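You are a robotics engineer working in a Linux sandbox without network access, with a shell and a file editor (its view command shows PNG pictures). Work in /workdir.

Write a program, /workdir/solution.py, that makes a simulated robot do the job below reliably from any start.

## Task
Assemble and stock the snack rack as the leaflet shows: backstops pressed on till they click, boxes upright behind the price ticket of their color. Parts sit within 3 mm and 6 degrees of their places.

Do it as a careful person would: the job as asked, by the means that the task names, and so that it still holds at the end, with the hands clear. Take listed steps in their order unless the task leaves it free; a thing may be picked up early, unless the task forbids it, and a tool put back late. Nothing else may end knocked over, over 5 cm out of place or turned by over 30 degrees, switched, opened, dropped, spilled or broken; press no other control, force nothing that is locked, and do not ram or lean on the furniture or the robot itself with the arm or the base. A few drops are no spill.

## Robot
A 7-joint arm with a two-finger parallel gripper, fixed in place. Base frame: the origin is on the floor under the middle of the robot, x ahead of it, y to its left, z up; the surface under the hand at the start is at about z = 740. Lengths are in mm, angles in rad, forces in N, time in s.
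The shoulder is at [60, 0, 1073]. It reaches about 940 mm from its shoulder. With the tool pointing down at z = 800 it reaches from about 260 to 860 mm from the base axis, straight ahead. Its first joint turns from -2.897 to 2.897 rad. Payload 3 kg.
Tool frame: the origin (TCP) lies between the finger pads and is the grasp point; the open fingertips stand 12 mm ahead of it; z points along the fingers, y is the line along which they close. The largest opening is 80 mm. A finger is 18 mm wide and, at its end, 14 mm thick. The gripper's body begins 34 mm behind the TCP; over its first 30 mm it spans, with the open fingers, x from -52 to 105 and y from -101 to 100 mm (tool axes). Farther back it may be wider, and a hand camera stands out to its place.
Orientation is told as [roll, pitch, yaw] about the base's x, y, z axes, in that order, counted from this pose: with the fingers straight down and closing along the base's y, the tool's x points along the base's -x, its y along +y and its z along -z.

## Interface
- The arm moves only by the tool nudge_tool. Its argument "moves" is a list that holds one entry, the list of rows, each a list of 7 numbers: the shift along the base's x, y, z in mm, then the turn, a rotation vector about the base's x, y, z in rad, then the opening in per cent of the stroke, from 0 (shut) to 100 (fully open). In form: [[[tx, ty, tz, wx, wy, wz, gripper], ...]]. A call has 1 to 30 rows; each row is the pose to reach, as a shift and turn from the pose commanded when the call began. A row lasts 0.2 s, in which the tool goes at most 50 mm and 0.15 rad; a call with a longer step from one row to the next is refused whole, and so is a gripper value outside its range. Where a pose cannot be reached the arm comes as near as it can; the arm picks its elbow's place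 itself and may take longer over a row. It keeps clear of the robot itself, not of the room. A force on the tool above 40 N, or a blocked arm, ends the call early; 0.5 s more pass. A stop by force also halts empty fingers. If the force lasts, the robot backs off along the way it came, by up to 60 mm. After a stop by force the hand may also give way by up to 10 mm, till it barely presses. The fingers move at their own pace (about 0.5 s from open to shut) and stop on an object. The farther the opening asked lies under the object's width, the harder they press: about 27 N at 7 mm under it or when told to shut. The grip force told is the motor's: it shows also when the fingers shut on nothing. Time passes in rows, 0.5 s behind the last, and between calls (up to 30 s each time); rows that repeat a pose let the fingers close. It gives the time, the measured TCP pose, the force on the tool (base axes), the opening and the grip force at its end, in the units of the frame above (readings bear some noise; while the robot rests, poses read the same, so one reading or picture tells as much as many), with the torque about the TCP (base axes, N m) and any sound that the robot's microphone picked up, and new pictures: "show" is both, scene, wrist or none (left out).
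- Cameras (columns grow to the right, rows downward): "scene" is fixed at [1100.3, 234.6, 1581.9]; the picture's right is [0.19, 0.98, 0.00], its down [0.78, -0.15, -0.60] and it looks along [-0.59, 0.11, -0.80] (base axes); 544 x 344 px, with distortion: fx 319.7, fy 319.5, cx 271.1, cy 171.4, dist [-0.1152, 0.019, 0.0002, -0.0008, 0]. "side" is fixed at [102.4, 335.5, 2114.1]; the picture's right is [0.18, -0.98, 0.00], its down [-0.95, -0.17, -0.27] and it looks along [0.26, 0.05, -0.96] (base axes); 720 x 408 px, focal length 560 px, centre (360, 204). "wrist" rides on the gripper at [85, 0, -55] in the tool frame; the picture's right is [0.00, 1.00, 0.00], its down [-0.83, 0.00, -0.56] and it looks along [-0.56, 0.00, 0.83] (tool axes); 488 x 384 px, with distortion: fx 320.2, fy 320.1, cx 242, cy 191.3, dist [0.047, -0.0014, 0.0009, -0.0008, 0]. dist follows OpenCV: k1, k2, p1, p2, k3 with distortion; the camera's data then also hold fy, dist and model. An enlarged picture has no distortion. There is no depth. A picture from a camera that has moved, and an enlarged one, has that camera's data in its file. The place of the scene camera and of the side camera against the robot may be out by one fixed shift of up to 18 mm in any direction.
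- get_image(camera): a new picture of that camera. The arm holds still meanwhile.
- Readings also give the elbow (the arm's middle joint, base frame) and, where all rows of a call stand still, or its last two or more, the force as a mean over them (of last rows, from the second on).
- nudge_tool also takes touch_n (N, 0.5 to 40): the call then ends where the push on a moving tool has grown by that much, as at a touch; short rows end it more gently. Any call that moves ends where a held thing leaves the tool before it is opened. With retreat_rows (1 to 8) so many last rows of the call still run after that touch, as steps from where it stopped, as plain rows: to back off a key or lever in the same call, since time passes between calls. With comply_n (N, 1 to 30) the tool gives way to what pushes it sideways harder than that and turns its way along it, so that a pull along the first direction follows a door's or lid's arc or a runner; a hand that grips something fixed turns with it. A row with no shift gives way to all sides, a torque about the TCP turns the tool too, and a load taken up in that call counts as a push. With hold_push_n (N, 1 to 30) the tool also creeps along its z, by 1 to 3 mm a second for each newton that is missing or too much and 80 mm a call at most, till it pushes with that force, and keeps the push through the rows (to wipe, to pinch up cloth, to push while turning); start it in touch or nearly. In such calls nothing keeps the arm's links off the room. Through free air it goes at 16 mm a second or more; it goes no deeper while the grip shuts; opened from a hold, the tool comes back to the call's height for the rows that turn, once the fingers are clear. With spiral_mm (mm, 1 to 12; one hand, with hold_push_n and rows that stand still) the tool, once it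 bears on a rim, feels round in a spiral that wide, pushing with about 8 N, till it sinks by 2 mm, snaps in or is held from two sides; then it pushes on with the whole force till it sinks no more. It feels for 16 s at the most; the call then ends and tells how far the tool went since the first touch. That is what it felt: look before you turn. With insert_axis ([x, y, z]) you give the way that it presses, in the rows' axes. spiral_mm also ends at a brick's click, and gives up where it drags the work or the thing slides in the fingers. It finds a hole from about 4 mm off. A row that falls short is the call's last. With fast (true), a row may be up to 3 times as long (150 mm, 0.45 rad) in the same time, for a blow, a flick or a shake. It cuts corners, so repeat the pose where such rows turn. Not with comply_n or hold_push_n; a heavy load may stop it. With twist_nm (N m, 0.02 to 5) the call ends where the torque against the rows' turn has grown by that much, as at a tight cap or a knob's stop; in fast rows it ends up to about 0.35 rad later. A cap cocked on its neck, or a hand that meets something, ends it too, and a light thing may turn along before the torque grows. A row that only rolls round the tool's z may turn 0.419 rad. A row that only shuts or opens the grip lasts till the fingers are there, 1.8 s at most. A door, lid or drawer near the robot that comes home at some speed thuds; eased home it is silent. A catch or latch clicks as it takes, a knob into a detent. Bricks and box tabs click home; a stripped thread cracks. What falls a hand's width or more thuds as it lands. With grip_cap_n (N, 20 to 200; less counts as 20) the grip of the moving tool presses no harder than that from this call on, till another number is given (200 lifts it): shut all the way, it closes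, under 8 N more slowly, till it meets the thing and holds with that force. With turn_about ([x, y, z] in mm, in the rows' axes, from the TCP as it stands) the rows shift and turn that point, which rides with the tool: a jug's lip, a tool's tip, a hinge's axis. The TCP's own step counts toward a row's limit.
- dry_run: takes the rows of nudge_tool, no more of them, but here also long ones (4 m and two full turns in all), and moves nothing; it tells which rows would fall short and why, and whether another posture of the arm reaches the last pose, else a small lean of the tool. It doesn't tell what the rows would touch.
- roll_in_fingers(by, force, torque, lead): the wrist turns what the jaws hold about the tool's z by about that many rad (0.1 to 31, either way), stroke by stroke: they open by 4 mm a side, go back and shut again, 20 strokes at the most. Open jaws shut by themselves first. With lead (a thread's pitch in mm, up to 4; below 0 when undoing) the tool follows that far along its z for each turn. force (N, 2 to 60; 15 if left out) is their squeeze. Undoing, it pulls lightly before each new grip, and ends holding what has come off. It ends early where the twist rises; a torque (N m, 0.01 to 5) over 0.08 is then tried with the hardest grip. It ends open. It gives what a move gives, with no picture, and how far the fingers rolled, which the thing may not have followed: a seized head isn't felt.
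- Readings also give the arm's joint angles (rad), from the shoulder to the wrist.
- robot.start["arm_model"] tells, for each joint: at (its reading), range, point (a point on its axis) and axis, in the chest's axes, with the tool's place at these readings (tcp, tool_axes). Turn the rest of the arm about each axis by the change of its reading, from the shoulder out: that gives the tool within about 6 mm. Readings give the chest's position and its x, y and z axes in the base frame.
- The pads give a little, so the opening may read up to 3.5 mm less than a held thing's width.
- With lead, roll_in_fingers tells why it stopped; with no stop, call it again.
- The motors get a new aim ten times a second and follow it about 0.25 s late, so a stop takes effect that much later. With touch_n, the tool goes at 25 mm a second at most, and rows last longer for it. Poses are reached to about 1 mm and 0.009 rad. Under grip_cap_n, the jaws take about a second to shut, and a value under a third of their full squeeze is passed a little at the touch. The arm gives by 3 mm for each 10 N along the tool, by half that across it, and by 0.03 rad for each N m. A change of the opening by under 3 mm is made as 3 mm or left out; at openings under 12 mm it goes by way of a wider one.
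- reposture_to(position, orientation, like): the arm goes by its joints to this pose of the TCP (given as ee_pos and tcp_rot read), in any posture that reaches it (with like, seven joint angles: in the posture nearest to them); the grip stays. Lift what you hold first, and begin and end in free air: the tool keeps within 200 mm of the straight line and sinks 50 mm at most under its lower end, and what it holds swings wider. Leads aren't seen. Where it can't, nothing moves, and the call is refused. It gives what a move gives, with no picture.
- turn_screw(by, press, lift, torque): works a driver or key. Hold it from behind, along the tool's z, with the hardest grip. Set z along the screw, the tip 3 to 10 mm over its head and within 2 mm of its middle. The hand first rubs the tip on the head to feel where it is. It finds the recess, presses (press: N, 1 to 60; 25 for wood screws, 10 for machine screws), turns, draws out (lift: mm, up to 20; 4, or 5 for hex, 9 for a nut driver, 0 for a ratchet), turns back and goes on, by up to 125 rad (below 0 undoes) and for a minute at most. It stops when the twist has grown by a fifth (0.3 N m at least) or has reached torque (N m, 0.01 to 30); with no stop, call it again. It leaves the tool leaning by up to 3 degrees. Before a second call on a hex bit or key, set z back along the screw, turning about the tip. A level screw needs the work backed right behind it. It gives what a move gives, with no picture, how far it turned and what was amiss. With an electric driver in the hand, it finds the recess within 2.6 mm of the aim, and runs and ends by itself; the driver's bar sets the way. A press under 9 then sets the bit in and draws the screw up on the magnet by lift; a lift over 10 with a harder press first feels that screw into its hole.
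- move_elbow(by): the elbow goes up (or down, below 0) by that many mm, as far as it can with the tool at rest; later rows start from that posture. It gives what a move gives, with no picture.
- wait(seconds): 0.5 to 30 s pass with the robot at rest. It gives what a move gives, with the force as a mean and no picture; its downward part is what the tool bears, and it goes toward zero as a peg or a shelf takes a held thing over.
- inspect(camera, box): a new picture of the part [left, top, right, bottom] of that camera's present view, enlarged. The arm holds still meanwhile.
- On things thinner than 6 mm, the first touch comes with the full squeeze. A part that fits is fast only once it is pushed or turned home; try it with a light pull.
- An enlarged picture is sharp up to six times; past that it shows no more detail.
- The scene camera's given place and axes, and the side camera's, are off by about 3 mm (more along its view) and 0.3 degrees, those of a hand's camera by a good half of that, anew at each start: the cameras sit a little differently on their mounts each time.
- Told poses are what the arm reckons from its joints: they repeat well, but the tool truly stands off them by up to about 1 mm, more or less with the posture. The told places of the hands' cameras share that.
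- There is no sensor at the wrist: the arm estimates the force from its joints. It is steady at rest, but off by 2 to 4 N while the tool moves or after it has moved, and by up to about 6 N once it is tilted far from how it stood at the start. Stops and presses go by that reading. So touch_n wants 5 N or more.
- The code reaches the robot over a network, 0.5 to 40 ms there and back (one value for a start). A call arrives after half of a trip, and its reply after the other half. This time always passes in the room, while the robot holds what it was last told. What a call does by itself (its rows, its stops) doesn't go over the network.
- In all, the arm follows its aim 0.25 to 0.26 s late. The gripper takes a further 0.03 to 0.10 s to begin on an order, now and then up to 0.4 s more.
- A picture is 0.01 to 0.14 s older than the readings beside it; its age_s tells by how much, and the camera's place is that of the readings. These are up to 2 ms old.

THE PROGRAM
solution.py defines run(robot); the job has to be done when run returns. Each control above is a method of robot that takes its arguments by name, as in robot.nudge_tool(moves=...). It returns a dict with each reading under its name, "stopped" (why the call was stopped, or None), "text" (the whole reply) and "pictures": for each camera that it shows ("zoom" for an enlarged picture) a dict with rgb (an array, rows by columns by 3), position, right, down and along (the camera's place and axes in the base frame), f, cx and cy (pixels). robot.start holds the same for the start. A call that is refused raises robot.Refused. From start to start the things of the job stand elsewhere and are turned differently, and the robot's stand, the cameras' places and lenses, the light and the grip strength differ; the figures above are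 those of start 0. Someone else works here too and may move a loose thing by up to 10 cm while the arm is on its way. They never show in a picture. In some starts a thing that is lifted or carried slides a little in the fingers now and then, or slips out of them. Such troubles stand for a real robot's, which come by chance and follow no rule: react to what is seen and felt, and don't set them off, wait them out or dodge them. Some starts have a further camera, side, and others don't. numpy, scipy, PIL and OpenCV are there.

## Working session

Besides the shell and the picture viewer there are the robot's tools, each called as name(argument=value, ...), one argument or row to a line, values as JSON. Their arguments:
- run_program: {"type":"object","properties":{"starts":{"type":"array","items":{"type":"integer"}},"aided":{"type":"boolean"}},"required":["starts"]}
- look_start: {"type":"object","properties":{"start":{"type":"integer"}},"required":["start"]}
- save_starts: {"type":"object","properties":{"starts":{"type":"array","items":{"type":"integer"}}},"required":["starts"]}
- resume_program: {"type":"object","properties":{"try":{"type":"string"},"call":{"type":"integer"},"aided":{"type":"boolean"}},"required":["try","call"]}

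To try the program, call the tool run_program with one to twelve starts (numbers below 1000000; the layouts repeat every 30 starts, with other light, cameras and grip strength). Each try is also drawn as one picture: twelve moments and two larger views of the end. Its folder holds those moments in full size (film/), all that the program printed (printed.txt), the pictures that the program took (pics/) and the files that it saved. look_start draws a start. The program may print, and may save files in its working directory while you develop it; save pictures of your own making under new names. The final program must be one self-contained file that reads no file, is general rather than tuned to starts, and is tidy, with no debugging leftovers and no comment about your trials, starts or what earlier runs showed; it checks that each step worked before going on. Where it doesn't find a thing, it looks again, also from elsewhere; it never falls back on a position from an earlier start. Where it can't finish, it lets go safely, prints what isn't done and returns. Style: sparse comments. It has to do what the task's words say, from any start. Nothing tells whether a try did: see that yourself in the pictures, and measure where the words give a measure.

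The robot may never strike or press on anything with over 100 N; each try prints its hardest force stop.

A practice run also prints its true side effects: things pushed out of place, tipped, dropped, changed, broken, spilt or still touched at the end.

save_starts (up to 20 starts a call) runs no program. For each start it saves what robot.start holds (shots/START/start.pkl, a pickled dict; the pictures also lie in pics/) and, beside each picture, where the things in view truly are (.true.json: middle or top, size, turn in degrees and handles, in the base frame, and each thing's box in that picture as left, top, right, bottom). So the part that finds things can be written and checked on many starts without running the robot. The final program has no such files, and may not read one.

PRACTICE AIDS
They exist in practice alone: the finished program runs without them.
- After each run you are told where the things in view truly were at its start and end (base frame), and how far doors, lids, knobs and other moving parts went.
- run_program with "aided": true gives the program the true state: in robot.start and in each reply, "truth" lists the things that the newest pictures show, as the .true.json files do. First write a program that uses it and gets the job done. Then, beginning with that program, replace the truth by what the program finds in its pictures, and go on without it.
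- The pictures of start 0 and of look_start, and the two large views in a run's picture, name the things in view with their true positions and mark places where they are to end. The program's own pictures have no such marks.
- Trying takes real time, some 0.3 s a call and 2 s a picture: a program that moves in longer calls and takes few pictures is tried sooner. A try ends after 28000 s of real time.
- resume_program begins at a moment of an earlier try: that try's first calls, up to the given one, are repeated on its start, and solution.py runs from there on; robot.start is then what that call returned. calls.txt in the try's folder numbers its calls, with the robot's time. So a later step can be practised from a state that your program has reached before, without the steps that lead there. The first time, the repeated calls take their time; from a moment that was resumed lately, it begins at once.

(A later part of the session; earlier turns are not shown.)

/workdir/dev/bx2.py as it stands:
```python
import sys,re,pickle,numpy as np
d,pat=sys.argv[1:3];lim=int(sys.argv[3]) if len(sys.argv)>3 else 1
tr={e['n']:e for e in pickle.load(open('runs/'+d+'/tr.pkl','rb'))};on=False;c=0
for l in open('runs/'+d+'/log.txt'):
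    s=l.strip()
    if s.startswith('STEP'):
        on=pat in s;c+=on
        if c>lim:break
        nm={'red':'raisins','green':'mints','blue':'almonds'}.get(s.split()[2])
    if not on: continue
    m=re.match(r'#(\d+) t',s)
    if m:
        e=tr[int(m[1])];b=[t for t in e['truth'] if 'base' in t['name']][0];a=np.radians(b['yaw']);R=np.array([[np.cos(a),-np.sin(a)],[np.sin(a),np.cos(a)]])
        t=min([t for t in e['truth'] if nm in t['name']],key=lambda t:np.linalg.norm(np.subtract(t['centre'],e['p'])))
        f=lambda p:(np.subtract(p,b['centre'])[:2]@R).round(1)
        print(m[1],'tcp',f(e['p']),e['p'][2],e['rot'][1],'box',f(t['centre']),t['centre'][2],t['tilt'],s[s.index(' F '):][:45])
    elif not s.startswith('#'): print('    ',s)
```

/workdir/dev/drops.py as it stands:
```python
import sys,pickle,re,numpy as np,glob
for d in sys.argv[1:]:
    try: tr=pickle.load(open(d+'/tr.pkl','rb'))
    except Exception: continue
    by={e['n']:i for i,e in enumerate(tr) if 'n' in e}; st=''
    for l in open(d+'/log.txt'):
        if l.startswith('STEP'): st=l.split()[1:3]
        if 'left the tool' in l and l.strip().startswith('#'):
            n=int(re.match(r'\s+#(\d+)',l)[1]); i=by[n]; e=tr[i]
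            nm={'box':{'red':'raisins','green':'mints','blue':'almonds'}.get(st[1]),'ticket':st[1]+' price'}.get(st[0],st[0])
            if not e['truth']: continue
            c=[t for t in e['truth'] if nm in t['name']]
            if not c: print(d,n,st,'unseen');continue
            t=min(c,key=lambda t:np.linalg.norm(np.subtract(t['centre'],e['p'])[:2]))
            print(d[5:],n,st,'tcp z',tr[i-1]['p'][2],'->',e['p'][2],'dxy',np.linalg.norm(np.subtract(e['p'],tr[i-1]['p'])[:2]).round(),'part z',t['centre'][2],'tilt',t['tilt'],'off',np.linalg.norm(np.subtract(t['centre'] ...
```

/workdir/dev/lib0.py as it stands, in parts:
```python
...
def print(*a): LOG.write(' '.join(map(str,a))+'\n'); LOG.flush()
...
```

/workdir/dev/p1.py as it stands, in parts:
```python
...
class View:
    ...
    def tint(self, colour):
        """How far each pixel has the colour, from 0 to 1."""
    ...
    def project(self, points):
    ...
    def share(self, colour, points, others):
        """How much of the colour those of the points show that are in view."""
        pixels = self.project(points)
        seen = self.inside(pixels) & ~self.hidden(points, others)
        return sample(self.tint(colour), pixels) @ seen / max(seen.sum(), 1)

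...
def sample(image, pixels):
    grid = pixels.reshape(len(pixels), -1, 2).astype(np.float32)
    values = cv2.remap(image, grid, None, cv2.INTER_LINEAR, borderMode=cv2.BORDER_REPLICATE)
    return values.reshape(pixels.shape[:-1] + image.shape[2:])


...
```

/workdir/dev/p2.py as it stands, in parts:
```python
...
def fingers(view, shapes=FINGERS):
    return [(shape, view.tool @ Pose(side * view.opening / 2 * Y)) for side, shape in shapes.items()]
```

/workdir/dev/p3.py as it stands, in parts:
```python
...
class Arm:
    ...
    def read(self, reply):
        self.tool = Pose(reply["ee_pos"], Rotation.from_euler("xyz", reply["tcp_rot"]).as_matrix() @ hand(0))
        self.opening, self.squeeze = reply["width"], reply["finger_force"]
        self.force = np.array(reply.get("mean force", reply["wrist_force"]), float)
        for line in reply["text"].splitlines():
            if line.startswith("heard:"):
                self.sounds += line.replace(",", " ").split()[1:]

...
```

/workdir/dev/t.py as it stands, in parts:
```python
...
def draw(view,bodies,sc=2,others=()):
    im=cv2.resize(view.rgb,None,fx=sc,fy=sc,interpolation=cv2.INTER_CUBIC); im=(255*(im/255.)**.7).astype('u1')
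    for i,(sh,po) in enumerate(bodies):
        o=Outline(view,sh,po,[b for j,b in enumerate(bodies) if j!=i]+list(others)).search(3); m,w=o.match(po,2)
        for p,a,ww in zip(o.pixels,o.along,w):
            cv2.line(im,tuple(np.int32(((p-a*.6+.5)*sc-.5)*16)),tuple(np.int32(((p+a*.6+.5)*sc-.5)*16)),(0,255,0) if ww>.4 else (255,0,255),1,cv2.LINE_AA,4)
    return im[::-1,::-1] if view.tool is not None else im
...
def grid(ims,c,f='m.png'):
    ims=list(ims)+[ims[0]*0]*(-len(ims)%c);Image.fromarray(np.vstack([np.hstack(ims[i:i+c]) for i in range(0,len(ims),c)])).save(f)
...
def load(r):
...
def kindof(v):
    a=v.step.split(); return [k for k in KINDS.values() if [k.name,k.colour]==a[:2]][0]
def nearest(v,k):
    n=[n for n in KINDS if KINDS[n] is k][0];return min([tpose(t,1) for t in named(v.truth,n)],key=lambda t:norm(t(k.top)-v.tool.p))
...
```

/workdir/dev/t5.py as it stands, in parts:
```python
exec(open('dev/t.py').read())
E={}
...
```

run_program(
  starts=[60,61,63,66,67,70,71,73,75,78,82,83],
  aided=true,
)

```text
start 60: the program ran to its end; ended at 422 s after 324 calls; force stops 1, the hardest at 40 N; side effects: none; picture: runs/016_start60/film.png
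truly, at the start (base frame, mm): snack rack base middle [543.0, 414.0, 780.0], turned -45.0 degrees; front fence middle [810.0, 252.0, 770.0], turned -37.0 degrees; lane divider middle [652.0, 209.0, 773.0], turned -37.0 degrees; lane divider middle [695.0, 176.0, 773.0], turned -37.0 degrees; red price ticket middle [789.0, 117.0, 762.0], turned -37.0 degrees; green price ticket middle [825.0, 165.0, 762.0], turned -37.0 degrees; blue price ticket middle [753.0, 69.0, 762.0], turned -37.0 degrees; box of raisins middle [353.0, 691.0, 794.0], turned -45.0 degrees; box of raisins middle [360.0, 570.0, 794.0], turned -45.0 degrees; box of mints middle [416.0, 627.0, 794.0], turned -45.0 degrees; box of mints middle [232.0, 698.0, 794.0], turned -45.0 degrees; box of almonds middle [289.0, 754.0, 794.0], turned -45.0 degrees; box of almonds middle [296.0, 634.0, 794.0], turned -45.0 degrees; backstop middle [174.0, 636.0, 776.0], turned -45.0 degrees; backstop middle [236.0, 574.0, 776.0], turned -45.0 degrees; backstop middle [298.0, 512.0, 776.0], turned -45.0 degrees
truly, at the end (base frame, mm): snack rack base middle [543.0, 414.0, 780.0], turned -45.0 degrees; front fence middle [511.0, 382.0, 778.0], turned -45.0 degrees; lane divider middle [527.0, 455.0, 781.0], turned -45.0 degrees; lane divider middle [584.0, 398.0, 781.0], turned -45.0 degrees; red price ticket middle [435.0, 419.0, 770.0], turned -45.0 degrees; green price ticket middle [491.0, 362.0, 770.0], turned -45.0 degrees; blue price ticket middle [548.0, 306.0, 770.0], turned -45.0 degrees; box of raisins middle [473.0, 457.0, 802.0], turned -45.0 degrees; box of raisins middle [503.0, 486.0, 802.0], turned -45.0 degrees; box of mints middle [530.0, 401.0, 802.0], turned -45.0 degrees; box of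 mints middle [559.0, 431.0, 802.0], turned -45.0 degrees; box of almonds middle [586.0, 344.0, 802.0], turned -45.0 degrees; box of almonds middle [616.0, 373.0, 802.0], turned -45.0 degrees; backstop middle [527.0, 511.0, 784.0], turned -45.0 degrees; backstop middle [583.0, 454.0, 784.0], turned -45.0 degrees; backstop middle [640.0, 397.0, 784.0], turned -45.0 degrees
The rack is assembled and stocked.

start 61: the program ran to its end; ended at 416 s after 318 calls; force stops 0; side effects: none; picture: runs/016_start61/film.png
truly, at the start (base frame, mm): snack rack base middle [562.0, 383.0, 780.0], turned -35.0 degrees; front fence middle [829.0, 176.0, 770.0], turned -50.0 degrees; lane divider middle [665.0, 170.0, 773.0], turned -50.0 degrees; lane divider middle [700.0, 128.0, 773.0], turned -50.0 degrees; red price ticket middle [778.0, 50.0, 762.0], turned -50.0 degrees; green price ticket middle [825.0, 88.0, 762.0], turned -50.0 degrees; blue price ticket middle [732.0, 11.0, 762.0], turned -50.0 degrees; box of raisins middle [377.0, 644.0, 794.0], turned -41.0 degrees; box of raisins middle [393.0, 525.0, 794.0], turned -41.0 degrees; box of mints middle [445.0, 585.0, 794.0], turned -41.0 degrees; box of mints middle [257.0, 643.0, 794.0], turned -41.0 degrees; box of almonds middle [310.0, 703.0, 794.0], turned -41.0 degrees; box of almonds middle [325.0, 584.0, 794.0], turned -41.0 degrees; backstop middle [203.0, 577.0, 776.0], turned -41.0 degrees; backstop middle [269.0, 519.0, 776.0], turned -41.0 degrees; backstop middle [336.0, 462.0, 776.0], turned -41.0 degrees
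truly, at the end (base frame, mm): snack rack base middle [562.0, 383.0, 780.0], turned -35.0 degrees; front fence middle [536.0, 347.0, 778.0], turned -35.0 degrees; lane divider middle [540.0, 421.0, 781.0], turned -35.0 degrees; lane divider middle [606.0, 376.0, 781.0], turned -35.0 degrees; red price ticket middle [455.0, 369.0, 770.0], turned -35.0 degrees; green price ticket middle [520.0, 324.0, 770.0], turned -35.0 degrees; blue price ticket middle [586.0, 277.0, 770.0], turned -35.0 degrees; box of raisins middle [486.0, 413.0, 802.0], turned -35.0 degrees; box of raisins middle [510.0, 448.0, 802.0], turned -35.0 degrees; box of mints middle [551.0, 367.0, 802.0], turned -35.0 degrees; box of mints middle [576.0, 403.0, 802.0], turned -35.0 degrees; box of almonds middle [618.0, 322.0, 802.0], turned -35.0 degrees; box of almonds middle [641.0, 357.0, 802.0], turned -34.0 degrees; backstop middle [529.0, 476.0, 784.0], turned -35.0 degrees; backstop middle [595.0, 430.0, 784.0], turned -35.0 degrees; backstop middle [661.0, 384.0, 784.0], turned -35.0 degrees
The rack is assembled and stocked.

start 63: the program ran to its end; ended at 407 s after 313 calls; force stops 0; side effects: none; picture: runs/016_start63/film.png
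truly, at the start (base frame, mm): snack rack base middle [432.0, 380.0, 780.0], turned -51.0 degrees; front fence middle [729.0, 242.0, 770.0], turned -45.0 degrees; lane divider middle [566.0, 220.0, 773.0], turned -45.0 degrees; lane divider middle [605.0, 182.0, 773.0], turned -45.0 degrees; red price ticket middle [690.0, 111.0, 762.0], turned -45.0 degrees; green price ticket middle [732.0, 154.0, 762.0], turned -45.0 degrees; blue price ticket middle [648.0, 69.0, 762.0], turned -45.0 degrees; box of raisins middle [281.0, 680.0, 794.0], turned -42.0 degrees; box of raisins middle [295.0, 560.0, 794.0], turned -42.0 degrees; box of mints middle [348.0, 620.0, 794.0], turned -42.0 degrees; box of mints middle [161.0, 680.0, 794.0], turned -42.0 degrees; box of almonds middle [214.0, 740.0, 794.0], turned -42.0 degrees; box of almonds middle [228.0, 620.0, 794.0], turned -42.0 degrees; backstop middle [106.0, 616.0, 776.0], turned -42.0 degrees; backstop middle [171.0, 557.0, 776.0], turned -42.0 degrees; backstop middle [237.0, 498.0, 776.0], turned -42.0 degrees
truly, at the end (base frame, mm): snack rack base middle [432.0, 380.0, 780.0], turned -51.0 degrees; front fence middle [397.0, 351.0, 778.0], turned -51.0 degrees; lane divider middle [421.0, 422.0, 781.0], turned -51.0 degrees; lane divider middle [471.0, 360.0, 781.0], turned -51.0 degrees; red price ticket middle [324.0, 395.0, 770.0], turned -51.0 degrees; green price ticket middle [375.0, 333.0, 770.0], turned -51.0 degrees; blue price ticket middle [426.0, 272.0, 770.0], turned -51.0 degrees; box of raisins middle [366.0, 430.0, 802.0], turned -51.0 degrees; box of raisins middle [398.0, 457.0, 802.0], turned -51.0 degrees; box of mints middle [417.0, 368.0, 802.0], turned -51.0 degrees; box of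 mints middle [449.0, 394.0, 802.0], turned -51.0 degrees; box of almonds middle [467.0, 306.0, 802.0], turned -51.0 degrees; box of almonds middle [500.0, 333.0, 802.0], turned -51.0 degrees; backstop middle [425.0, 478.0, 784.0], turned -51.0 degrees; backstop middle [476.0, 416.0, 784.0], turned -51.0 degrees; backstop middle [526.0, 354.0, 784.0], turned -51.0 degrees
The rack is assembled and stocked.

start 66: the program ran to its end; ended at 418 s after 322 calls; force stops 0; side effects: none; picture: runs/016_start66/film.png
truly, at the start (base frame, mm): snack rack base middle [537.0, 346.0, 780.0], turned -45.0 degrees; front fence middle [808.0, 158.0, 770.0], turned -45.0 degrees; lane divider middle [645.0, 137.0, 773.0], turned -45.0 degrees; lane divider middle [684.0, 98.0, 773.0], turned -45.0 degrees; red price ticket middle [768.0, 27.0, 762.0], turned -45.0 degrees; green price ticket middle [811.0, 69.0, 762.0], turned -45.0 degrees; blue price ticket middle [726.0, -15.0, 762.0], turned -45.0 degrees; box of raisins middle [341.0, 601.0, 794.0], turned -40.0 degrees; box of raisins middle [359.0, 482.0, 794.0], turned -40.0 degrees; box of mints middle [410.0, 544.0, 794.0], turned -40.0 degrees; box of mints middle [221.0, 597.0, 794.0], turned -40.0 degrees; box of almonds middle [272.0, 659.0, 794.0], turned -40.0 degrees; box of almonds middle [290.0, 540.0, 794.0], turned -40.0 degrees; backstop middle [168.0, 530.0, 776.0], turned -40.0 degrees; backstop middle [236.0, 474.0, 776.0], turned -40.0 degrees; backstop middle [304.0, 418.0, 776.0], turned -40.0 degrees
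truly, at the end (base frame, mm): snack rack base middle [537.0, 346.0, 780.0], turned -45.0 degrees; front fence middle [505.0, 315.0, 778.0], turned -45.0 degrees; lane divider middle [521.0, 387.0, 781.0], turned -45.0 degrees; lane divider middle [578.0, 331.0, 781.0], turned -45.0 degrees; red price ticket middle [429.0, 351.0, 770.0], turned -45.0 degrees; green price ticket middle [485.0, 295.0, 770.0], turned -45.0 degrees; blue price ticket middle [542.0, 238.0, 770.0], turned -45.0 degrees; box of raisins middle [466.0, 390.0, 802.0], turned -45.0 degrees; box of raisins middle [497.0, 420.0, 802.0], turned -45.0 degrees; box of mints middle [523.0, 334.0, 802.0], turned -44.0 degrees; box of mints middle [553.0, 364.0, 802.0], turned -45.0 degrees; box of almonds middle [580.0, 277.0, 802.0], turned -45.0 degrees; box of almonds middle [610.0, 306.0, 802.0], turned -45.0 degrees; backstop middle [520.0, 443.0, 784.0], turned -44.0 degrees; backstop middle [577.0, 387.0, 784.0], turned -45.0 degrees; backstop middle [634.0, 331.0, 784.0], turned -45.0 degrees
The rack is assembled and stocked.

start 67: the program ran to its end; ended at 421 s after 327 calls; force stops 0; side effects: none; picture: runs/016_start67/film.png
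truly, at the start (base frame, mm): snack rack base middle [496.0, 451.0, 780.0], turned -34.0 degrees; front fence middle [767.0, 260.0, 770.0], turned -50.0 degrees; lane divider middle [604.0, 255.0, 773.0], turned -50.0 degrees; lane divider middle [639.0, 212.0, 773.0], turned -50.0 degrees; red price ticket middle [716.0, 134.0, 762.0], turned -50.0 degrees; green price ticket middle [763.0, 172.0, 762.0], turned -50.0 degrees; blue price ticket middle [670.0, 96.0, 762.0], turned -50.0 degrees; box of raisins middle [308.0, 712.0, 794.0], turned -45.0 degrees; box of raisins middle [316.0, 592.0, 794.0], turned -45.0 degrees; box of mints middle [372.0, 648.0, 794.0], turned -45.0 degrees; box of mints middle [188.0, 719.0, 794.0], turned -45.0 degrees; box of almonds middle [245.0, 775.0, 794.0], turned -45.0 degrees; box of almonds middle [252.0, 655.0, 794.0], turned -45.0 degrees; backstop middle [130.0, 657.0, 776.0], turned -45.0 degrees; backstop middle [192.0, 595.0, 776.0], turned -45.0 degrees; backstop middle [254.0, 533.0, 776.0], turned -45.0 degrees
truly, at the end (base frame, mm): snack rack base middle [496.0, 451.0, 780.0], turned -34.0 degrees; front fence middle [471.0, 414.0, 778.0], turned -34.0 degrees; lane divider middle [473.0, 488.0, 781.0], turned -34.0 degrees; lane divider middle [540.0, 444.0, 781.0], turned -34.0 degrees; red price ticket middle [389.0, 435.0, 770.0], turned -34.0 degrees; green price ticket middle [455.0, 390.0, 770.0], turned -34.0 degrees; blue price ticket middle [523.0, 346.0, 770.0], turned -34.0 degrees; box of raisins middle [419.0, 480.0, 802.0], turned -34.0 degrees; box of raisins middle [442.0, 515.0, 802.0], turned -34.0 degrees; box of mints middle [486.0, 436.0, 802.0], turned -34.0 degrees; box of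 mints middle [509.0, 471.0, 802.0], turned -34.0 degrees; box of almonds middle [552.0, 391.0, 802.0], turned -34.0 degrees; box of almonds middle [576.0, 427.0, 802.0], turned -33.0 degrees; backstop middle [461.0, 543.0, 784.0], turned -34.0 degrees; backstop middle [528.0, 499.0, 784.0], turned -34.0 degrees; backstop middle [594.0, 455.0, 784.0], turned -34.0 degrees
The rack is assembled and stocked.

start 70: the program ran to its end; ended at 576 s after 465 calls; force stops 0; side effects: none; picture: runs/016_start70/film.png
truly, at the start (base frame, mm): snack rack base middle [565.0, 327.0, 780.0], turned -41.0 degrees; front fence middle [857.0, 175.0, 770.0], turned -42.0 degrees; lane divider middle [696.0, 144.0, 773.0], turned -42.0 degrees; lane divider middle [737.0, 107.0, 773.0], turned -42.0 degrees; red price ticket middle [826.0, 42.0, 762.0], turned -42.0 degrees; green price ticket middle [866.0, 87.0, 762.0], turned -42.0 degrees; blue price ticket middle [786.0, -3.0, 762.0], turned -42.0 degrees; box of raisins middle [435.0, 632.0, 794.0], turned -43.0 degrees; box of raisins middle [447.0, 512.0, 794.0], turned -43.0 degrees; box of mints middle [501.0, 570.0, 794.0], turned -43.0 degrees; box of mints middle [315.0, 635.0, 794.0], turned -43.0 degrees; box of almonds middle [370.0, 693.0, 794.0], turned -43.0 degrees; box of almonds middle [381.0, 573.0, 794.0], turned -43.0 degrees; backstop middle [258.0, 571.0, 776.0], turned -43.0 degrees; backstop middle [323.0, 511.0, 776.0], turned -43.0 degrees; backstop middle [387.0, 451.0, 776.0], turned -43.0 degrees
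truly, at the end (base frame, mm): snack rack base middle [565.0, 326.0, 780.0], turned -41.0 degrees; front fence middle [536.0, 293.0, 778.0], turned -41.0 degrees; lane divider middle [547.0, 366.0, 781.0], turned -41.0 degrees; lane divider middle [607.0, 313.0, 781.0], turned -42.0 degrees; red price ticket middle [457.0, 325.0, 770.0], turned -41.0 degrees; green price ticket middle [517.0, 272.0, 770.0], turned -41.0 degrees; blue price ticket middle [577.0, 219.0, 770.0], turned -42.0 degrees; box of raisins middle [493.0, 365.0, 802.0], turned -42.0 degrees; box of raisins middle [521.0, 397.0, 802.0], turned -42.0 degrees; box of mints middle [552.0, 312.0, 802.0], turned -42.0 degrees; box of mints middle [581.0, 345.0, 802.0], turned -42.0 degrees; box of almonds middle [613.0, 260.0, 802.0], turned -42.0 degrees; box of almonds middle [641.0, 291.0, 802.0], turned -41.0 degrees; backstop middle [543.0, 422.0, 784.0], turned -41.0 degrees; backstop middle [603.0, 369.0, 784.0], turned -42.0 degrees; backstop middle [663.0, 316.0, 784.0], turned -42.0 degrees
The rack is assembled and stocked.

start 71: the program ran to its end; ended at 498 s after 387 calls; force stops 0; side effects: none; picture: runs/016_start71/film.png
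truly, at the start (base frame, mm): snack rack base middle [463.0, 346.0, 780.0], turned -53.0 degrees; front fence middle [751.0, 212.0, 770.0], turned -45.0 degrees; lane divider middle [588.0, 192.0, 773.0], turned -45.0 degrees; lane divider middle [627.0, 153.0, 773.0], turned -45.0 degrees; red price ticket middle [711.0, 82.0, 762.0], turned -45.0 degrees; green price ticket middle [754.0, 124.0, 762.0], turned -45.0 degrees; blue price ticket middle [668.0, 40.0, 762.0], turned -45.0 degrees; box of raisins middle [313.0, 644.0, 794.0], turned -43.0 degrees; box of raisins middle [323.0, 524.0, 794.0], turned -43.0 degrees; box of mints middle [378.0, 582.0, 794.0], turned -43.0 degrees; box of mints middle [192.0, 647.0, 794.0], turned -43.0 degrees; box of almonds middle [247.0, 705.0, 794.0], turned -43.0 degrees; box of almonds middle [258.0, 585.0, 794.0], turned -43.0 degrees; backstop middle [135.0, 584.0, 776.0], turned -43.0 degrees; backstop middle [200.0, 523.0, 776.0], turned -43.0 degrees; backstop middle [264.0, 463.0, 776.0], turned -43.0 degrees
truly, at the end (base frame, mm): snack rack base middle [462.0, 346.0, 780.0], turned -53.0 degrees; front fence middle [426.0, 319.0, 778.0], turned -53.0 degrees; lane divider middle [453.0, 389.0, 781.0], turned -53.0 degrees; lane divider middle [501.0, 325.0, 781.0], turned -53.0 degrees; red price ticket middle [356.0, 366.0, 770.0], turned -53.0 degrees; green price ticket middle [404.0, 302.0, 770.0], turned -53.0 degrees; blue price ticket middle [452.0, 239.0, 770.0], turned -53.0 degrees; box of raisins middle [399.0, 399.0, 802.0], turned -53.0 degrees; box of raisins middle [433.0, 424.0, 802.0], turned -54.0 degrees; box of mints middle [447.0, 334.0, 802.0], turned -53.0 degrees; box of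 mints middle [480.0, 360.0, 802.0], turned -53.0 degrees; box of almonds middle [495.0, 271.0, 802.0], turned -53.0 degrees; box of almonds middle [529.0, 296.0, 802.0], turned -53.0 degrees; backstop middle [460.0, 444.0, 784.0], turned -53.0 degrees; backstop middle [508.0, 380.0, 784.0], turned -53.0 degrees; backstop middle [556.0, 316.0, 784.0], turned -53.0 degrees
The rack is assembled and stocked.

start 73: the program ran to its end; ended at 411 s after 323 calls; force stops 0; side effects: none; picture: runs/016_start73/film.png
truly, at the start (base frame, mm): snack rack base middle [510.0, 411.0, 780.0], turned -47.0 degrees; front fence middle [804.0, 216.0, 770.0], turned -61.0 degrees; lane divider middle [642.0, 240.0, 773.0], turned -61.0 degrees; lane divider middle [668.0, 192.0, 773.0], turned -61.0 degrees; red price ticket middle [731.0, 101.0, 762.0], turned -61.0 degrees; green price ticket middle [783.0, 130.0, 762.0], turned -61.0 degrees; blue price ticket middle [679.0, 71.0, 762.0], turned -61.0 degrees; box of raisins middle [358.0, 698.0, 794.0], turned -42.0 degrees; box of raisins middle [371.0, 579.0, 794.0], turned -42.0 degrees; box of mints middle [425.0, 638.0, 794.0], turned -42.0 degrees; box of mints middle [237.0, 699.0, 794.0], turned -42.0 degrees; box of almonds middle [291.0, 759.0, 794.0], turned -42.0 degrees; box of almonds middle [304.0, 639.0, 794.0], turned -42.0 degrees; backstop middle [182.0, 635.0, 776.0], turned -42.0 degrees; backstop middle [247.0, 576.0, 776.0], turned -42.0 degrees; backstop middle [312.0, 517.0, 776.0], turned -42.0 degrees
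truly, at the end (base frame, mm): snack rack base middle [510.0, 411.0, 780.0], turned -47.0 degrees; front fence middle [477.0, 380.0, 778.0], turned -47.0 degrees; lane divider middle [496.0, 453.0, 781.0], turned -47.0 degrees; lane divider middle [551.0, 394.0, 781.0], turned -47.0 degrees; red price ticket middle [402.0, 420.0, 770.0], turned -47.0 degrees; green price ticket middle [457.0, 361.0, 770.0], turned -47.0 degrees; blue price ticket middle [511.0, 303.0, 770.0], turned -47.0 degrees; box of raisins middle [442.0, 457.0, 802.0], turned -47.0 degrees; box of raisins middle [473.0, 486.0, 802.0], turned -47.0 degrees; box of mints middle [496.0, 398.0, 802.0], turned -47.0 degrees; box of mints middle [528.0, 427.0, 802.0], turned -47.0 degrees; box of almonds middle [550.0, 339.0, 802.0], turned -47.0 degrees; box of almonds middle [582.0, 369.0, 802.0], turned -48.0 degrees; backstop middle [498.0, 509.0, 784.0], turned -47.0 degrees; backstop middle [552.0, 450.0, 784.0], turned -47.0 degrees; backstop middle [606.0, 391.0, 784.0], turned -47.0 degrees
The rack is assembled and stocked.

start 75: the program ran to its end; ended at 453 s after 346 calls; force stops 0; side effects: none; picture: runs/016_start75/film.png
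truly, at the start (base frame, mm): snack rack base middle [595.0, 404.0, 780.0], turned -42.0 degrees; front fence middle [869.0, 231.0, 770.0], turned -39.0 degrees; lane divider middle [710.0, 193.0, 773.0], turned -39.0 degrees; lane divider middle [752.0, 158.0, 773.0], turned -39.0 degrees; red price ticket middle [844.0, 96.0, 762.0], turned -39.0 degrees; green price ticket middle [882.0, 143.0, 762.0], turned -39.0 degrees; blue price ticket middle [806.0, 50.0, 762.0], turned -39.0 degrees; box of raisins middle [419.0, 646.0, 794.0], turned -60.0 degrees; box of raisins middle [396.0, 528.0, 794.0], turned -60.0 degrees; box of mints middle [465.0, 568.0, 794.0], turned -60.0 degrees; box of mints middle [304.0, 683.0, 794.0], turned -60.0 degrees; box of almonds middle [373.0, 723.0, 794.0], turned -60.0 degrees; box of almonds middle [350.0, 605.0, 794.0], turned -60.0 degrees; backstop middle [232.0, 638.0, 776.0], turned -60.0 degrees; backstop middle [277.0, 562.0, 776.0], turned -60.0 degrees; backstop middle [321.0, 486.0, 776.0], turned -60.0 degrees
truly, at the end (base frame, mm): snack rack base middle [595.0, 404.0, 780.0], turned -42.0 degrees; front fence middle [565.0, 371.0, 778.0], turned -42.0 degrees; lane divider middle [578.0, 444.0, 781.0], turned -42.0 degrees; lane divider middle [637.0, 391.0, 781.0], turned -42.0 degrees; red price ticket middle [487.0, 403.0, 770.0], turned -42.0 degrees; green price ticket middle [546.0, 350.0, 770.0], turned -42.0 degrees; blue price ticket middle [606.0, 296.0, 770.0], turned -42.0 degrees; box of raisins middle [523.0, 442.0, 802.0], turned -42.0 degrees; box of raisins middle [551.0, 474.0, 802.0], turned -42.0 degrees; box of mints middle [583.0, 390.0, 802.0], turned -42.0 degrees; box of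 mints middle [611.0, 422.0, 802.0], turned -42.0 degrees; box of almonds middle [642.0, 336.0, 802.0], turned -42.0 degrees; box of almonds middle [670.0, 367.0, 802.0], turned -42.0 degrees; backstop middle [574.0, 500.0, 784.0], turned -42.0 degrees; backstop middle [634.0, 446.0, 784.0], turned -42.0 degrees; backstop middle [693.0, 393.0, 784.0], turned -42.0 degrees
The rack is assembled and stocked.

start 78: the program ran to its end; ended at 516 s after 395 calls; force stops 0; side effects: none; picture: runs/016_start78/film.png
truly, at the start (base frame, mm): snack rack base middle [600.0, 427.0, 780.0], turned -47.0 degrees; front fence middle [906.0, 277.0, 770.0], turned -43.0 degrees; lane divider middle [745.0, 249.0, 773.0], turned -43.0 degrees; lane divider middle [785.0, 212.0, 773.0], turned -43.0 degrees; red price ticket middle [873.0, 145.0, 762.0], turned -43.0 degrees; green price ticket middle [913.0, 189.0, 762.0], turned -43.0 degrees; blue price ticket middle [832.0, 100.0, 762.0], turned -43.0 degrees; box of raisins middle [445.0, 700.0, 794.0], turned -52.0 degrees; box of raisins middle [438.0, 580.0, 794.0], turned -52.0 degrees; box of mints middle [500.0, 629.0, 794.0], turned -52.0 degrees; box of mints middle [326.0, 722.0, 794.0], turned -52.0 degrees; box of almonds middle [389.0, 771.0, 794.0], turned -52.0 degrees; box of almonds middle [382.0, 651.0, 794.0], turned -52.0 degrees; backstop middle [261.0, 667.0, 776.0], turned -52.0 degrees; backstop middle [315.0, 598.0, 776.0], turned -52.0 degrees; backstop middle [369.0, 529.0, 776.0], turned -52.0 degrees
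truly, at the end (base frame, mm): snack rack base middle [600.0, 427.0, 780.0], turned -47.0 degrees; front fence middle [567.0, 396.0, 778.0], turned -47.0 degrees; lane divider middle [586.0, 468.0, 781.0], turned -47.0 degrees; lane divider middle [641.0, 410.0, 781.0], turned -47.0 degrees; red price ticket middle [871.0, 145.0, 762.0], turned -43.0 degrees; green price ticket middle [912.0, 189.0, 762.0], turned -43.0 degrees; blue price ticket middle [601.0, 319.0, 770.0], turned -47.0 degrees; box of raisins middle [532.0, 472.0, 802.0], turned -48.0 degrees; box of raisins middle [564.0, 501.0, 802.0], turned -48.0 degrees; box of mints middle [586.0, 414.0, 802.0], turned -47.0 degrees; box of mints middle [618.0, 442.0, 802.0], turned -48.0 degrees; box of almonds middle [641.0, 356.0, 802.0], turned -47.0 degrees; box of almonds middle [672.0, 384.0, 802.0], turned -47.0 degrees; backstop middle [587.0, 524.0, 784.0], turned -47.0 degrees; backstop middle [642.0, 466.0, 784.0], turned -47.0 degrees; backstop middle [697.0, 407.0, 784.0], turned -47.0 degrees
could not fit the blue ticket: it could not be made out
not done: blue ticket at x = 80, y = -73.6; red ticket at x = -80, y = -73.6; green ticket at x = 0, y = -73.6

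start 82: the program ran to its end; ended at 467 s after 367 calls; force stops 0; side effects: none; picture: runs/016_start82/film.png
truly, at the start (base frame, mm): snack rack base middle [566.0, 297.0, 780.0], turned -42.0 degrees; front fence middle [842.0, 141.0, 770.0], turned -50.0 degrees; lane divider middle [678.0, 135.0, 773.0], turned -50.0 degrees; lane divider middle [714.0, 92.0, 773.0], turned -50.0 degrees; red price ticket middle [792.0, 14.0, 762.0], turned -50.0 degrees; green price ticket middle [838.0, 53.0, 762.0], turned -50.0 degrees; blue price ticket middle [746.0, -24.0, 762.0], turned -50.0 degrees; box of raisins middle [399.0, 578.0, 794.0], turned -46.0 degrees; box of raisins middle [404.0, 458.0, 794.0], turned -46.0 degrees; box of mints middle [462.0, 513.0, 794.0], turned -46.0 degrees; box of mints middle [279.0, 587.0, 794.0], turned -46.0 degrees; box of almonds middle [337.0, 643.0, 794.0], turned -46.0 degrees; box of almonds middle [341.0, 523.0, 794.0], turned -46.0 degrees; backstop middle [219.0, 527.0, 776.0], turned -46.0 degrees; backstop middle [280.0, 464.0, 776.0], turned -46.0 degrees; backstop middle [341.0, 400.0, 776.0], turned -46.0 degrees
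truly, at the end (base frame, mm): snack rack base middle [566.0, 297.0, 780.0], turned -42.0 degrees; front fence middle [536.0, 264.0, 778.0], turned -42.0 degrees; lane divider middle [549.0, 338.0, 781.0], turned -42.0 degrees; lane divider middle [608.0, 284.0, 781.0], turned -42.0 degrees; red price ticket middle [458.0, 297.0, 770.0], turned -42.0 degrees; green price ticket middle [517.0, 244.0, 770.0], turned -42.0 degrees; blue price ticket middle [576.0, 190.0, 770.0], turned -43.0 degrees; box of raisins middle [494.0, 338.0, 802.0], turned -43.0 degrees; box of raisins middle [523.0, 368.0, 802.0], turned -43.0 degrees; box of mints middle [554.0, 284.0, 802.0], turned -42.0 degrees; box of mints middle [582.0, 314.0, 802.0], turned -43.0 degrees; box of almonds middle [612.0, 229.0, 802.0], turned -42.0 degrees; box of almonds middle [641.0, 260.0, 802.0], turned -42.0 degrees; backstop middle [546.0, 393.0, 784.0], turned -43.0 degrees; backstop middle [605.0, 339.0, 784.0], turned -43.0 degrees; backstop middle [664.0, 285.0, 784.0], turned -43.0 degrees
The rack is assembled and stocked.

start 83: the program ran to its end; ended at 410 s after 320 calls; force stops 0; side effects: none; picture: runs/016_start83/film.png
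truly, at the start (base frame, mm): snack rack base middle [543.0, 303.0, 780.0], turned -41.0 degrees; front fence middle [813.0, 132.0, 770.0], turned -32.0 degrees; lane divider middle [659.0, 76.0, 773.0], turned -32.0 degrees; lane divider middle [706.0, 46.0, 773.0], turned -32.0 degrees; red price ticket middle [804.0, -4.0, 762.0], turned -32.0 degrees; green price ticket middle [836.0, 47.0, 762.0], turned -32.0 degrees; blue price ticket middle [772.0, -54.0, 762.0], turned -32.0 degrees; box of raisins middle [399.0, 577.0, 794.0], turned -45.0 degrees; box of raisins middle [406.0, 456.0, 794.0], turned -45.0 degrees; box of mints middle [462.0, 513.0, 794.0], turned -45.0 degrees; box of mints middle [279.0, 584.0, 794.0], turned -45.0 degrees; box of almonds middle [336.0, 641.0, 794.0], turned -45.0 degrees; box of almonds middle [342.0, 520.0, 794.0], turned -45.0 degrees; backstop middle [220.0, 523.0, 776.0], turned -45.0 degrees; backstop middle [282.0, 460.0, 776.0], turned -45.0 degrees; backstop middle [344.0, 398.0, 776.0], turned -45.0 degrees
truly, at the end (base frame, mm): snack rack base middle [543.0, 303.0, 780.0], turned -41.0 degrees; front fence middle [514.0, 269.0, 778.0], turned -41.0 degrees; lane divider middle [525.0, 343.0, 781.0], turned -41.0 degrees; lane divider middle [585.0, 290.0, 781.0], turned -41.0 degrees; red price ticket middle [435.0, 301.0, 770.0], turned -41.0 degrees; green price ticket middle [495.0, 248.0, 770.0], turned -41.0 degrees; blue price ticket middle [556.0, 195.0, 770.0], turned -41.0 degrees; box of raisins middle [470.0, 341.0, 802.0], turned -41.0 degrees; box of raisins middle [498.0, 373.0, 802.0], turned -41.0 degrees; box of mints middle [532.0, 289.0, 802.0], turned -41.0 degrees; box of mints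 middle [559.0, 321.0, 802.0], turned -41.0 degrees; box of almonds middle [591.0, 236.0, 802.0], turned -41.0 degrees; box of almonds middle [619.0, 268.0, 802.0], turned -41.0 degrees; backstop middle [521.0, 399.0, 784.0], turned -41.0 degrees; backstop middle [581.0, 346.0, 784.0], turned -41.0 degrees; backstop middle [641.0, 293.0, 784.0], turned -41.0 degrees
The rack is assembled and stocked.
```

```bash
cd /workdir; python3 dev/gr.py runs/016_* | cut -c1-150; python3 dev/drops.py runs/016*; grep -v '#' runs/016_start78/log.txt | awk '/STEP ticket/{p=1} p' | cut -c1-90 | head -40; grep -h -B3 -A3 "passed its limit" runs/016_start60/log.txt | cut -c1-170
```

```text
016_start60 OK boxmax 0.9 shorts [11.2] real 539 cpu 23
016_start61 OK boxmax 1.6 shorts [] real 547 cpu 23
016_start63 OK boxmax 1.6 shorts [] real 531 cpu 23
016_start66 OK boxmax 1.8 shorts [] real 528 cpu 22
      #65 backstop yellow (-80, 57): do stopped in row 4: the held thing left the tool
016_start67 OK boxmax 1.9 shorts [10.9] real 537 cpu 23
016_start70 OK boxmax 1.9 shorts [] real 710 cpu 27
      #174 backstop yellow (80, 57): do it does not click
      #287 box blue (80, 23): do it is not seen in its place
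      #307 box blue (80, 23): do it is not seen in its place
      #326 box blue (80, 23): do it is not seen in its place
016_start71 OK boxmax 0.8 shorts [] real 622 cpu 24
      #120 backstop yellow (-80, 57): do it does not click
      #227 box green (0, 23): do stopped in row 4: the held thing left the tool
016_start73 OK boxmax 1.2 shorts [] real 536 cpu 23
016_start75 OK boxmax 1.3 shorts [4.4] real 556 cpu 23
016_start78 ['red price ticket (-80, -73.5) [471.1  79.4  -8. ] yaw4 tilt0', 'green price ticket (0, -73.5) [386.8 139.4  -8. ] yaw4 tilt0'] boxmax 1.
      #297 ticket blue (80, -73.6): do it is not seen in its place
      #316 ticket blue (80, -73.6): do it is not seen in its place
      #343 ticket blue (80, -73.6): do it is not seen in its place
      #363 ticket blue (80, -73.6): do it could not be made out
      #385 ticket blue (80, -73.6): do it could not be made out
016_start82 OK boxmax 1.8 shorts [] real 578 cpu 26
      #175 box green (0, 23): do stopped in row 4: the held thing left the tool
      #183 box green (0, 23): do stopped in row 4: the held thing left the tool
      #321 ticket red (-80, -73.6): do stopped in row 3: the held thing left the tool
016_start83 OK boxmax 1.7 shorts [] real 526 cpu 23
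box mean [[0.1, 0.5], [-0.0, 0.3], [-0.1, 0.7], [-0.0, 0.5], [0.1, 0.4], [-0.1, 0.3]] sd [0.6 0.7]
016_start66 63 ['backstop', 'yellow'] tcp z 799.1 -> 843.6 dxy 0.0 part z 776.0 tilt 0 off 9.0
016_start71 225 ['box', 'green'] tcp z 838.7 -> 882.9 dxy 1.0 part z 794.0 tilt 0 off 2.0
016_start82 173 ['box', 'green'] tcp z 837.8 -> 880.7 dxy 0.0 part z 794.0 tilt 0 off 2.0
016_start82 181 ['box', 'green'] tcp z 838.3 -> 880.8 dxy 0.0 part z 794.0 tilt 0 off 2.0
016_start82 319 ['ticket', 'red'] tcp z 903.1 -> 837.8 dxy 0.0 part z 770.0 tilt 0 off 1.0
STEP ticket blue (80, -73.6)
   sight 0.99 blue price err [-0.3  0.4 -0.2] yaw 0.2 tilt 0.6/0
   held 0.76 slid 1.3 blue price err [-0.5  0.2 -0. ] yaw 0.2 tilt 0.1/0
   held 0.77 slid 0.0 blue price err [-0.5  0.8 -0.7] yaw -0.2 tilt 0.1/0
   track 0.70 base err [ 0.3  1.  -0.3] yaw 0.1 tilt 0.0/0
   held 0.71 slid 0.3 blue price err [ 0.2  1.  -0.9] yaw -0.0 tilt 0.1/0
   track 0.65 base err [ 0.5  0.7 -0.2] yaw -0.0 tilt 0.0/0
   short -0.3 blue price err [-0.7 -0.1 -0.5] yaw -0.0 tilt 0.0/0
   track 0.65 base err [ 0.2  0.8 -0.2] yaw 0.0 tilt 0.0/0
   sight 0.28 blue price err [-0.6 -0.4  0.7] yaw 0.1 tilt 0.5/0
TROUBLE it is not seen in its place
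AGAIN do it is not seen in its place
STEP ticket blue (80, -73.6)
   sight 0.54 blue price err [-0.6 -1.  -0.6] yaw 0.2 tilt 1.4/0
   held 0.75 slid -0.9 blue price err [-0.4 -1.1  0.4] yaw 0.3 tilt 0.1/0
   held 0.55 slid 0.1 blue price err [ 0.1 -1.   0.1] yaw -0.3 tilt 0.1/0
   track 0.73 base err [ 0.7  1.1 -0.2] yaw 0.1 tilt 0.0/0
   held 0.79 slid 0.0 blue price err [-0.4 -1.1 -0.3] yaw -0.2 tilt 0.0/0
   track 0.64 base err [ 0.2  1.  -0.2] yaw -0.1 tilt 0.0/0
   short 0.2 blue price err [-0.2 -0.5 -0.5] yaw -0.1 tilt 0.0/0
   track 0.63 base err [ 0.6  1.  -0.2] yaw -0.0 tilt 0.0/0
   sight 0.19 blue price err [ 0.6 -0.3  1. ] yaw 0.1 tilt 1.3/0
TROUBLE it is not seen in its place
AGAIN do it is not seen in its place
STEP ticket blue (80, -73.6)
   sight 0.27 blue price err [ 0.2 -0.7  0.6] yaw 0.2 tilt 1.2/0
   seen 0.48 blue price err [ 2.2  1.4 -0.5] yaw 1.9 tilt 0.0/0
   seen 0.53 red price err [ 0.7  0.4 -0.9] yaw -2.0 tilt 0.0/0
   seen 0.50 green price err [ 0.2 -0.5 -0.9] yaw -0.2 tilt 0.1/0
   sight 0.53 blue price err [ 0.6 -0.8 -0.8] yaw 0.5 tilt 1.3/0
   held 0.69 slid -0.6 blue price err [ 0.1 -0.8  0.1] yaw 0.6 tilt 0.1/0
   held 0.54 slid 0.1 blue price err [ 0.1 -1.4  0.1] yaw -0.1 tilt 0.1/0
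   track 0.66 base err [ 0.1  0.8 -0.2] yaw 0.2 tilt 0.0/0
   held 0.74 slid -0.0 blue price err [ 0.4 -0.6 -0.5] yaw 0.1 tilt 0.1/0
   track 0.65 base err [ 0.2  0.8 -0.1] yaw 0.0 tilt 0.0/0
   short 0.4 blue price err [ 0.6  0.2 -0.4] yaw 0.0 tilt 0.0/0
   track 0.65 base err [ 0.2  1.1 -0.1] yaw 0.1 tilt 0.0/0
   sight 0.26 blue price err [ 0.4 -0.4  1.2] yaw -0.2 tilt 1.1/0
TROUBLE it is not seen in its place
AGAIN do it is not seen in its place
      #215 t=283 1 [ -0.2   0.1 -11.8] g55.0  [528.1, 399.5, 864.1] F [0.3, -0.1, 0.6] w 57.2 11.3 
      #216 t=284 1 [ 0.4  0.7 -0. ] g55.0  [528.0, 400.5, 863.8] F [-1.0, -0.2, 0.0] w 57.2 12.1 
      #217 t=284 1 [0.5 0.  0.2] g55.0  [529.1, 400.9, 864.5] F [-0.8, 0.2, -0.5] w 57.2 11.5 
      #218 t=286 5 [  0.   0. -22.] g55.0 {'touch_n': 7} [528.9, 400.9, 846.7] F [0.1, -0.1, 0.8] w 56.9 11.5 ['stopped in row 5: the force on the tool passed its limit a
   short 0.6 mints err [-0.4 -0.7 -1.1] yaw -0.1 tilt 0.0/0
      #219 t=287 2 [0. 0. 0.] g61.0  [528.9, 401.1, 846.5] F [0.2, -0.1, 1.5] w 60.8 0.1 
      #220 t=288 4 [ 0.  0. 44.] g61.0  [528.8, 401.5, 890.6] F [0.4, 0.3, -0.3] w 60.8 0.3 
```

```bash
cd /workdir && cat > /tmp/a.py <<'E'
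exec(open('dev/t.py').read())
ims=[]
V,B=load('runs/016_start78')
vs=[v for v in V if v.step.startswith('ticket') and 'sight' in v.tag][1:3]
for v in vs:
    ims.append(v.rgb[::-1,::-1].copy());k=kindof(v);p=nearest(v,k);print(v.share('blue',p(k.face),fingers(v)),np.median(cv2.cvtColor(sample(v.rgb,v.project(p(k.face)))[None].astype('f4')/255,cv2.COLOR_RGB2HSV)[0],0))
ims.append(np.repeat((vs[0].tint('blue')*255).astype('u1')[::-1,::-1,None],3,2))
V,B=load('runs/016_start70')
vs=[v for v in V if v.step.startswith('box blue (80, 23') and 'miss' in v.tag][:3]
for v in vs:
    k=kindof(v);print(v.tag);ims.append(draw(v,[(k.shape,nearest(v,k))],1,fingers(v)))
grid(ims,3)
E
python3 /tmp/a.py; python3 dev/bx2.py 016_start70 'blue (80, 23' 1 | cut -c1-110 | tail -18
```

```text
0.11086585124333699 [236.84   0.32   0.23]
0.09476120273272197 [240.     0.3    0.22]
track 0.68 base err [ 0.1  3.  -0.6] yaw -0.5 tilt 0.0/0 | sight 0.99 almonds err [ 0.2 -0.2  0.5] yaw -0.3 tilt 0.7/0 | miss [ 0.34 -2.7   1.27] 0.005 | TROUBLE it is not seen in its place | AGAIN do it is not seen in its place
track 0.81 base err [-0.1  2.4 -0.6] yaw -0.6 tilt 0.0/0 | sight 0.98 almonds err [ 0.8 -0.6 -0. ] yaw -0.3 tilt 0.5/0 | miss [ 0.45 -2.86  0.74] 0.005 | TROUBLE it is not seen in its place | AGAIN do it is not seen in its place
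track 0.65 base err [ 0.1  2.9 -0.5] yaw -0.6 tilt 0.0/0 | sight 1.01 almonds err [0.7 0.  0.2] yaw -0.2 tilt 0.8/0 | miss [ 0.72 -3.75  0.97] 0.007 | TROUBLE it is not seen in its place | AGAIN do it is not seen in its place
     track 0.84 base err [-0.1  1.3 -0.7] yaw -0.6 tilt 0.0/0
277 tcp [80.1 20.8] 875.8 -0.005 box [79.6 22.8] 831.0 0  F [1.1, 0.4, -0.1] w 57.4 7.5
     held 0.85 slid 0.0 almonds err [ 0.7  0.2 -0.5] yaw -0.0 tilt 0.2/0
     track 0.84 base err [ 0.   1.5 -0.7] yaw -0.6 tilt 0.0/0
279 tcp [80.  20.9] 863.9 0.0 box [79.6 22.8] 819.0 0  F [0.4, 0.3, 0.4] w 57.4 7.6
280 tcp [80.5 21.7] 864.8 -0.005 box [80.3 23.4] 820.0 0  F [0.6, 0.9, -0.2] w 57.4 7.8
281 tcp [80.3 21.8] 845.6 -0.005 box [80.3 23.4] 802.0 0  F [0.7, 1.0, -0.5] w 57.4 7.5 ['stopped in r
     short -0.8 almonds err [-0.1  0.3 -0.9] yaw -0.6 tilt 0.0/0
282 tcp [80.2 21.9] 845.6 -0.005 box [80.3 23.4] 802.0 0  F [0.3, 1.0, 0.3] w 61.2 0.0
283 tcp [80.3 22. ] 889.7 -0.005 box [80.3 23.4] 802.0 0  F [1.8, 0.5, 1.7] w 61.2 0.0
284 tcp [80.1 22. ] 896.9 -0.005 box [80.3 23.4] 802.0 0  F [1.4, 0.2, 1.3] w 61.2 0.1
     track 0.68 base err [ 0.1  3.  -0.6] yaw -0.5 tilt 0.0/0
     sight 0.99 almonds err [ 0.2 -0.2  0.5] yaw -0.3 tilt 0.7/0
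     miss [ 0.34 -2.7   1.27] 0.005
     TROUBLE it is not seen in its place
286 tcp [80.2 21.9] 897.0 -0.005 box [80.3 23.4] 802.0 0  F [1.5, 0.1, 1.2] w 61.2 0.1
287 tcp [80.2 21.5] 941.5 -0.005 box [80.3 23.4] 802.0 0  F [0.2, 0.5, 0.8] w 61.2 0.1
     AGAIN do it is not seen in its place
```

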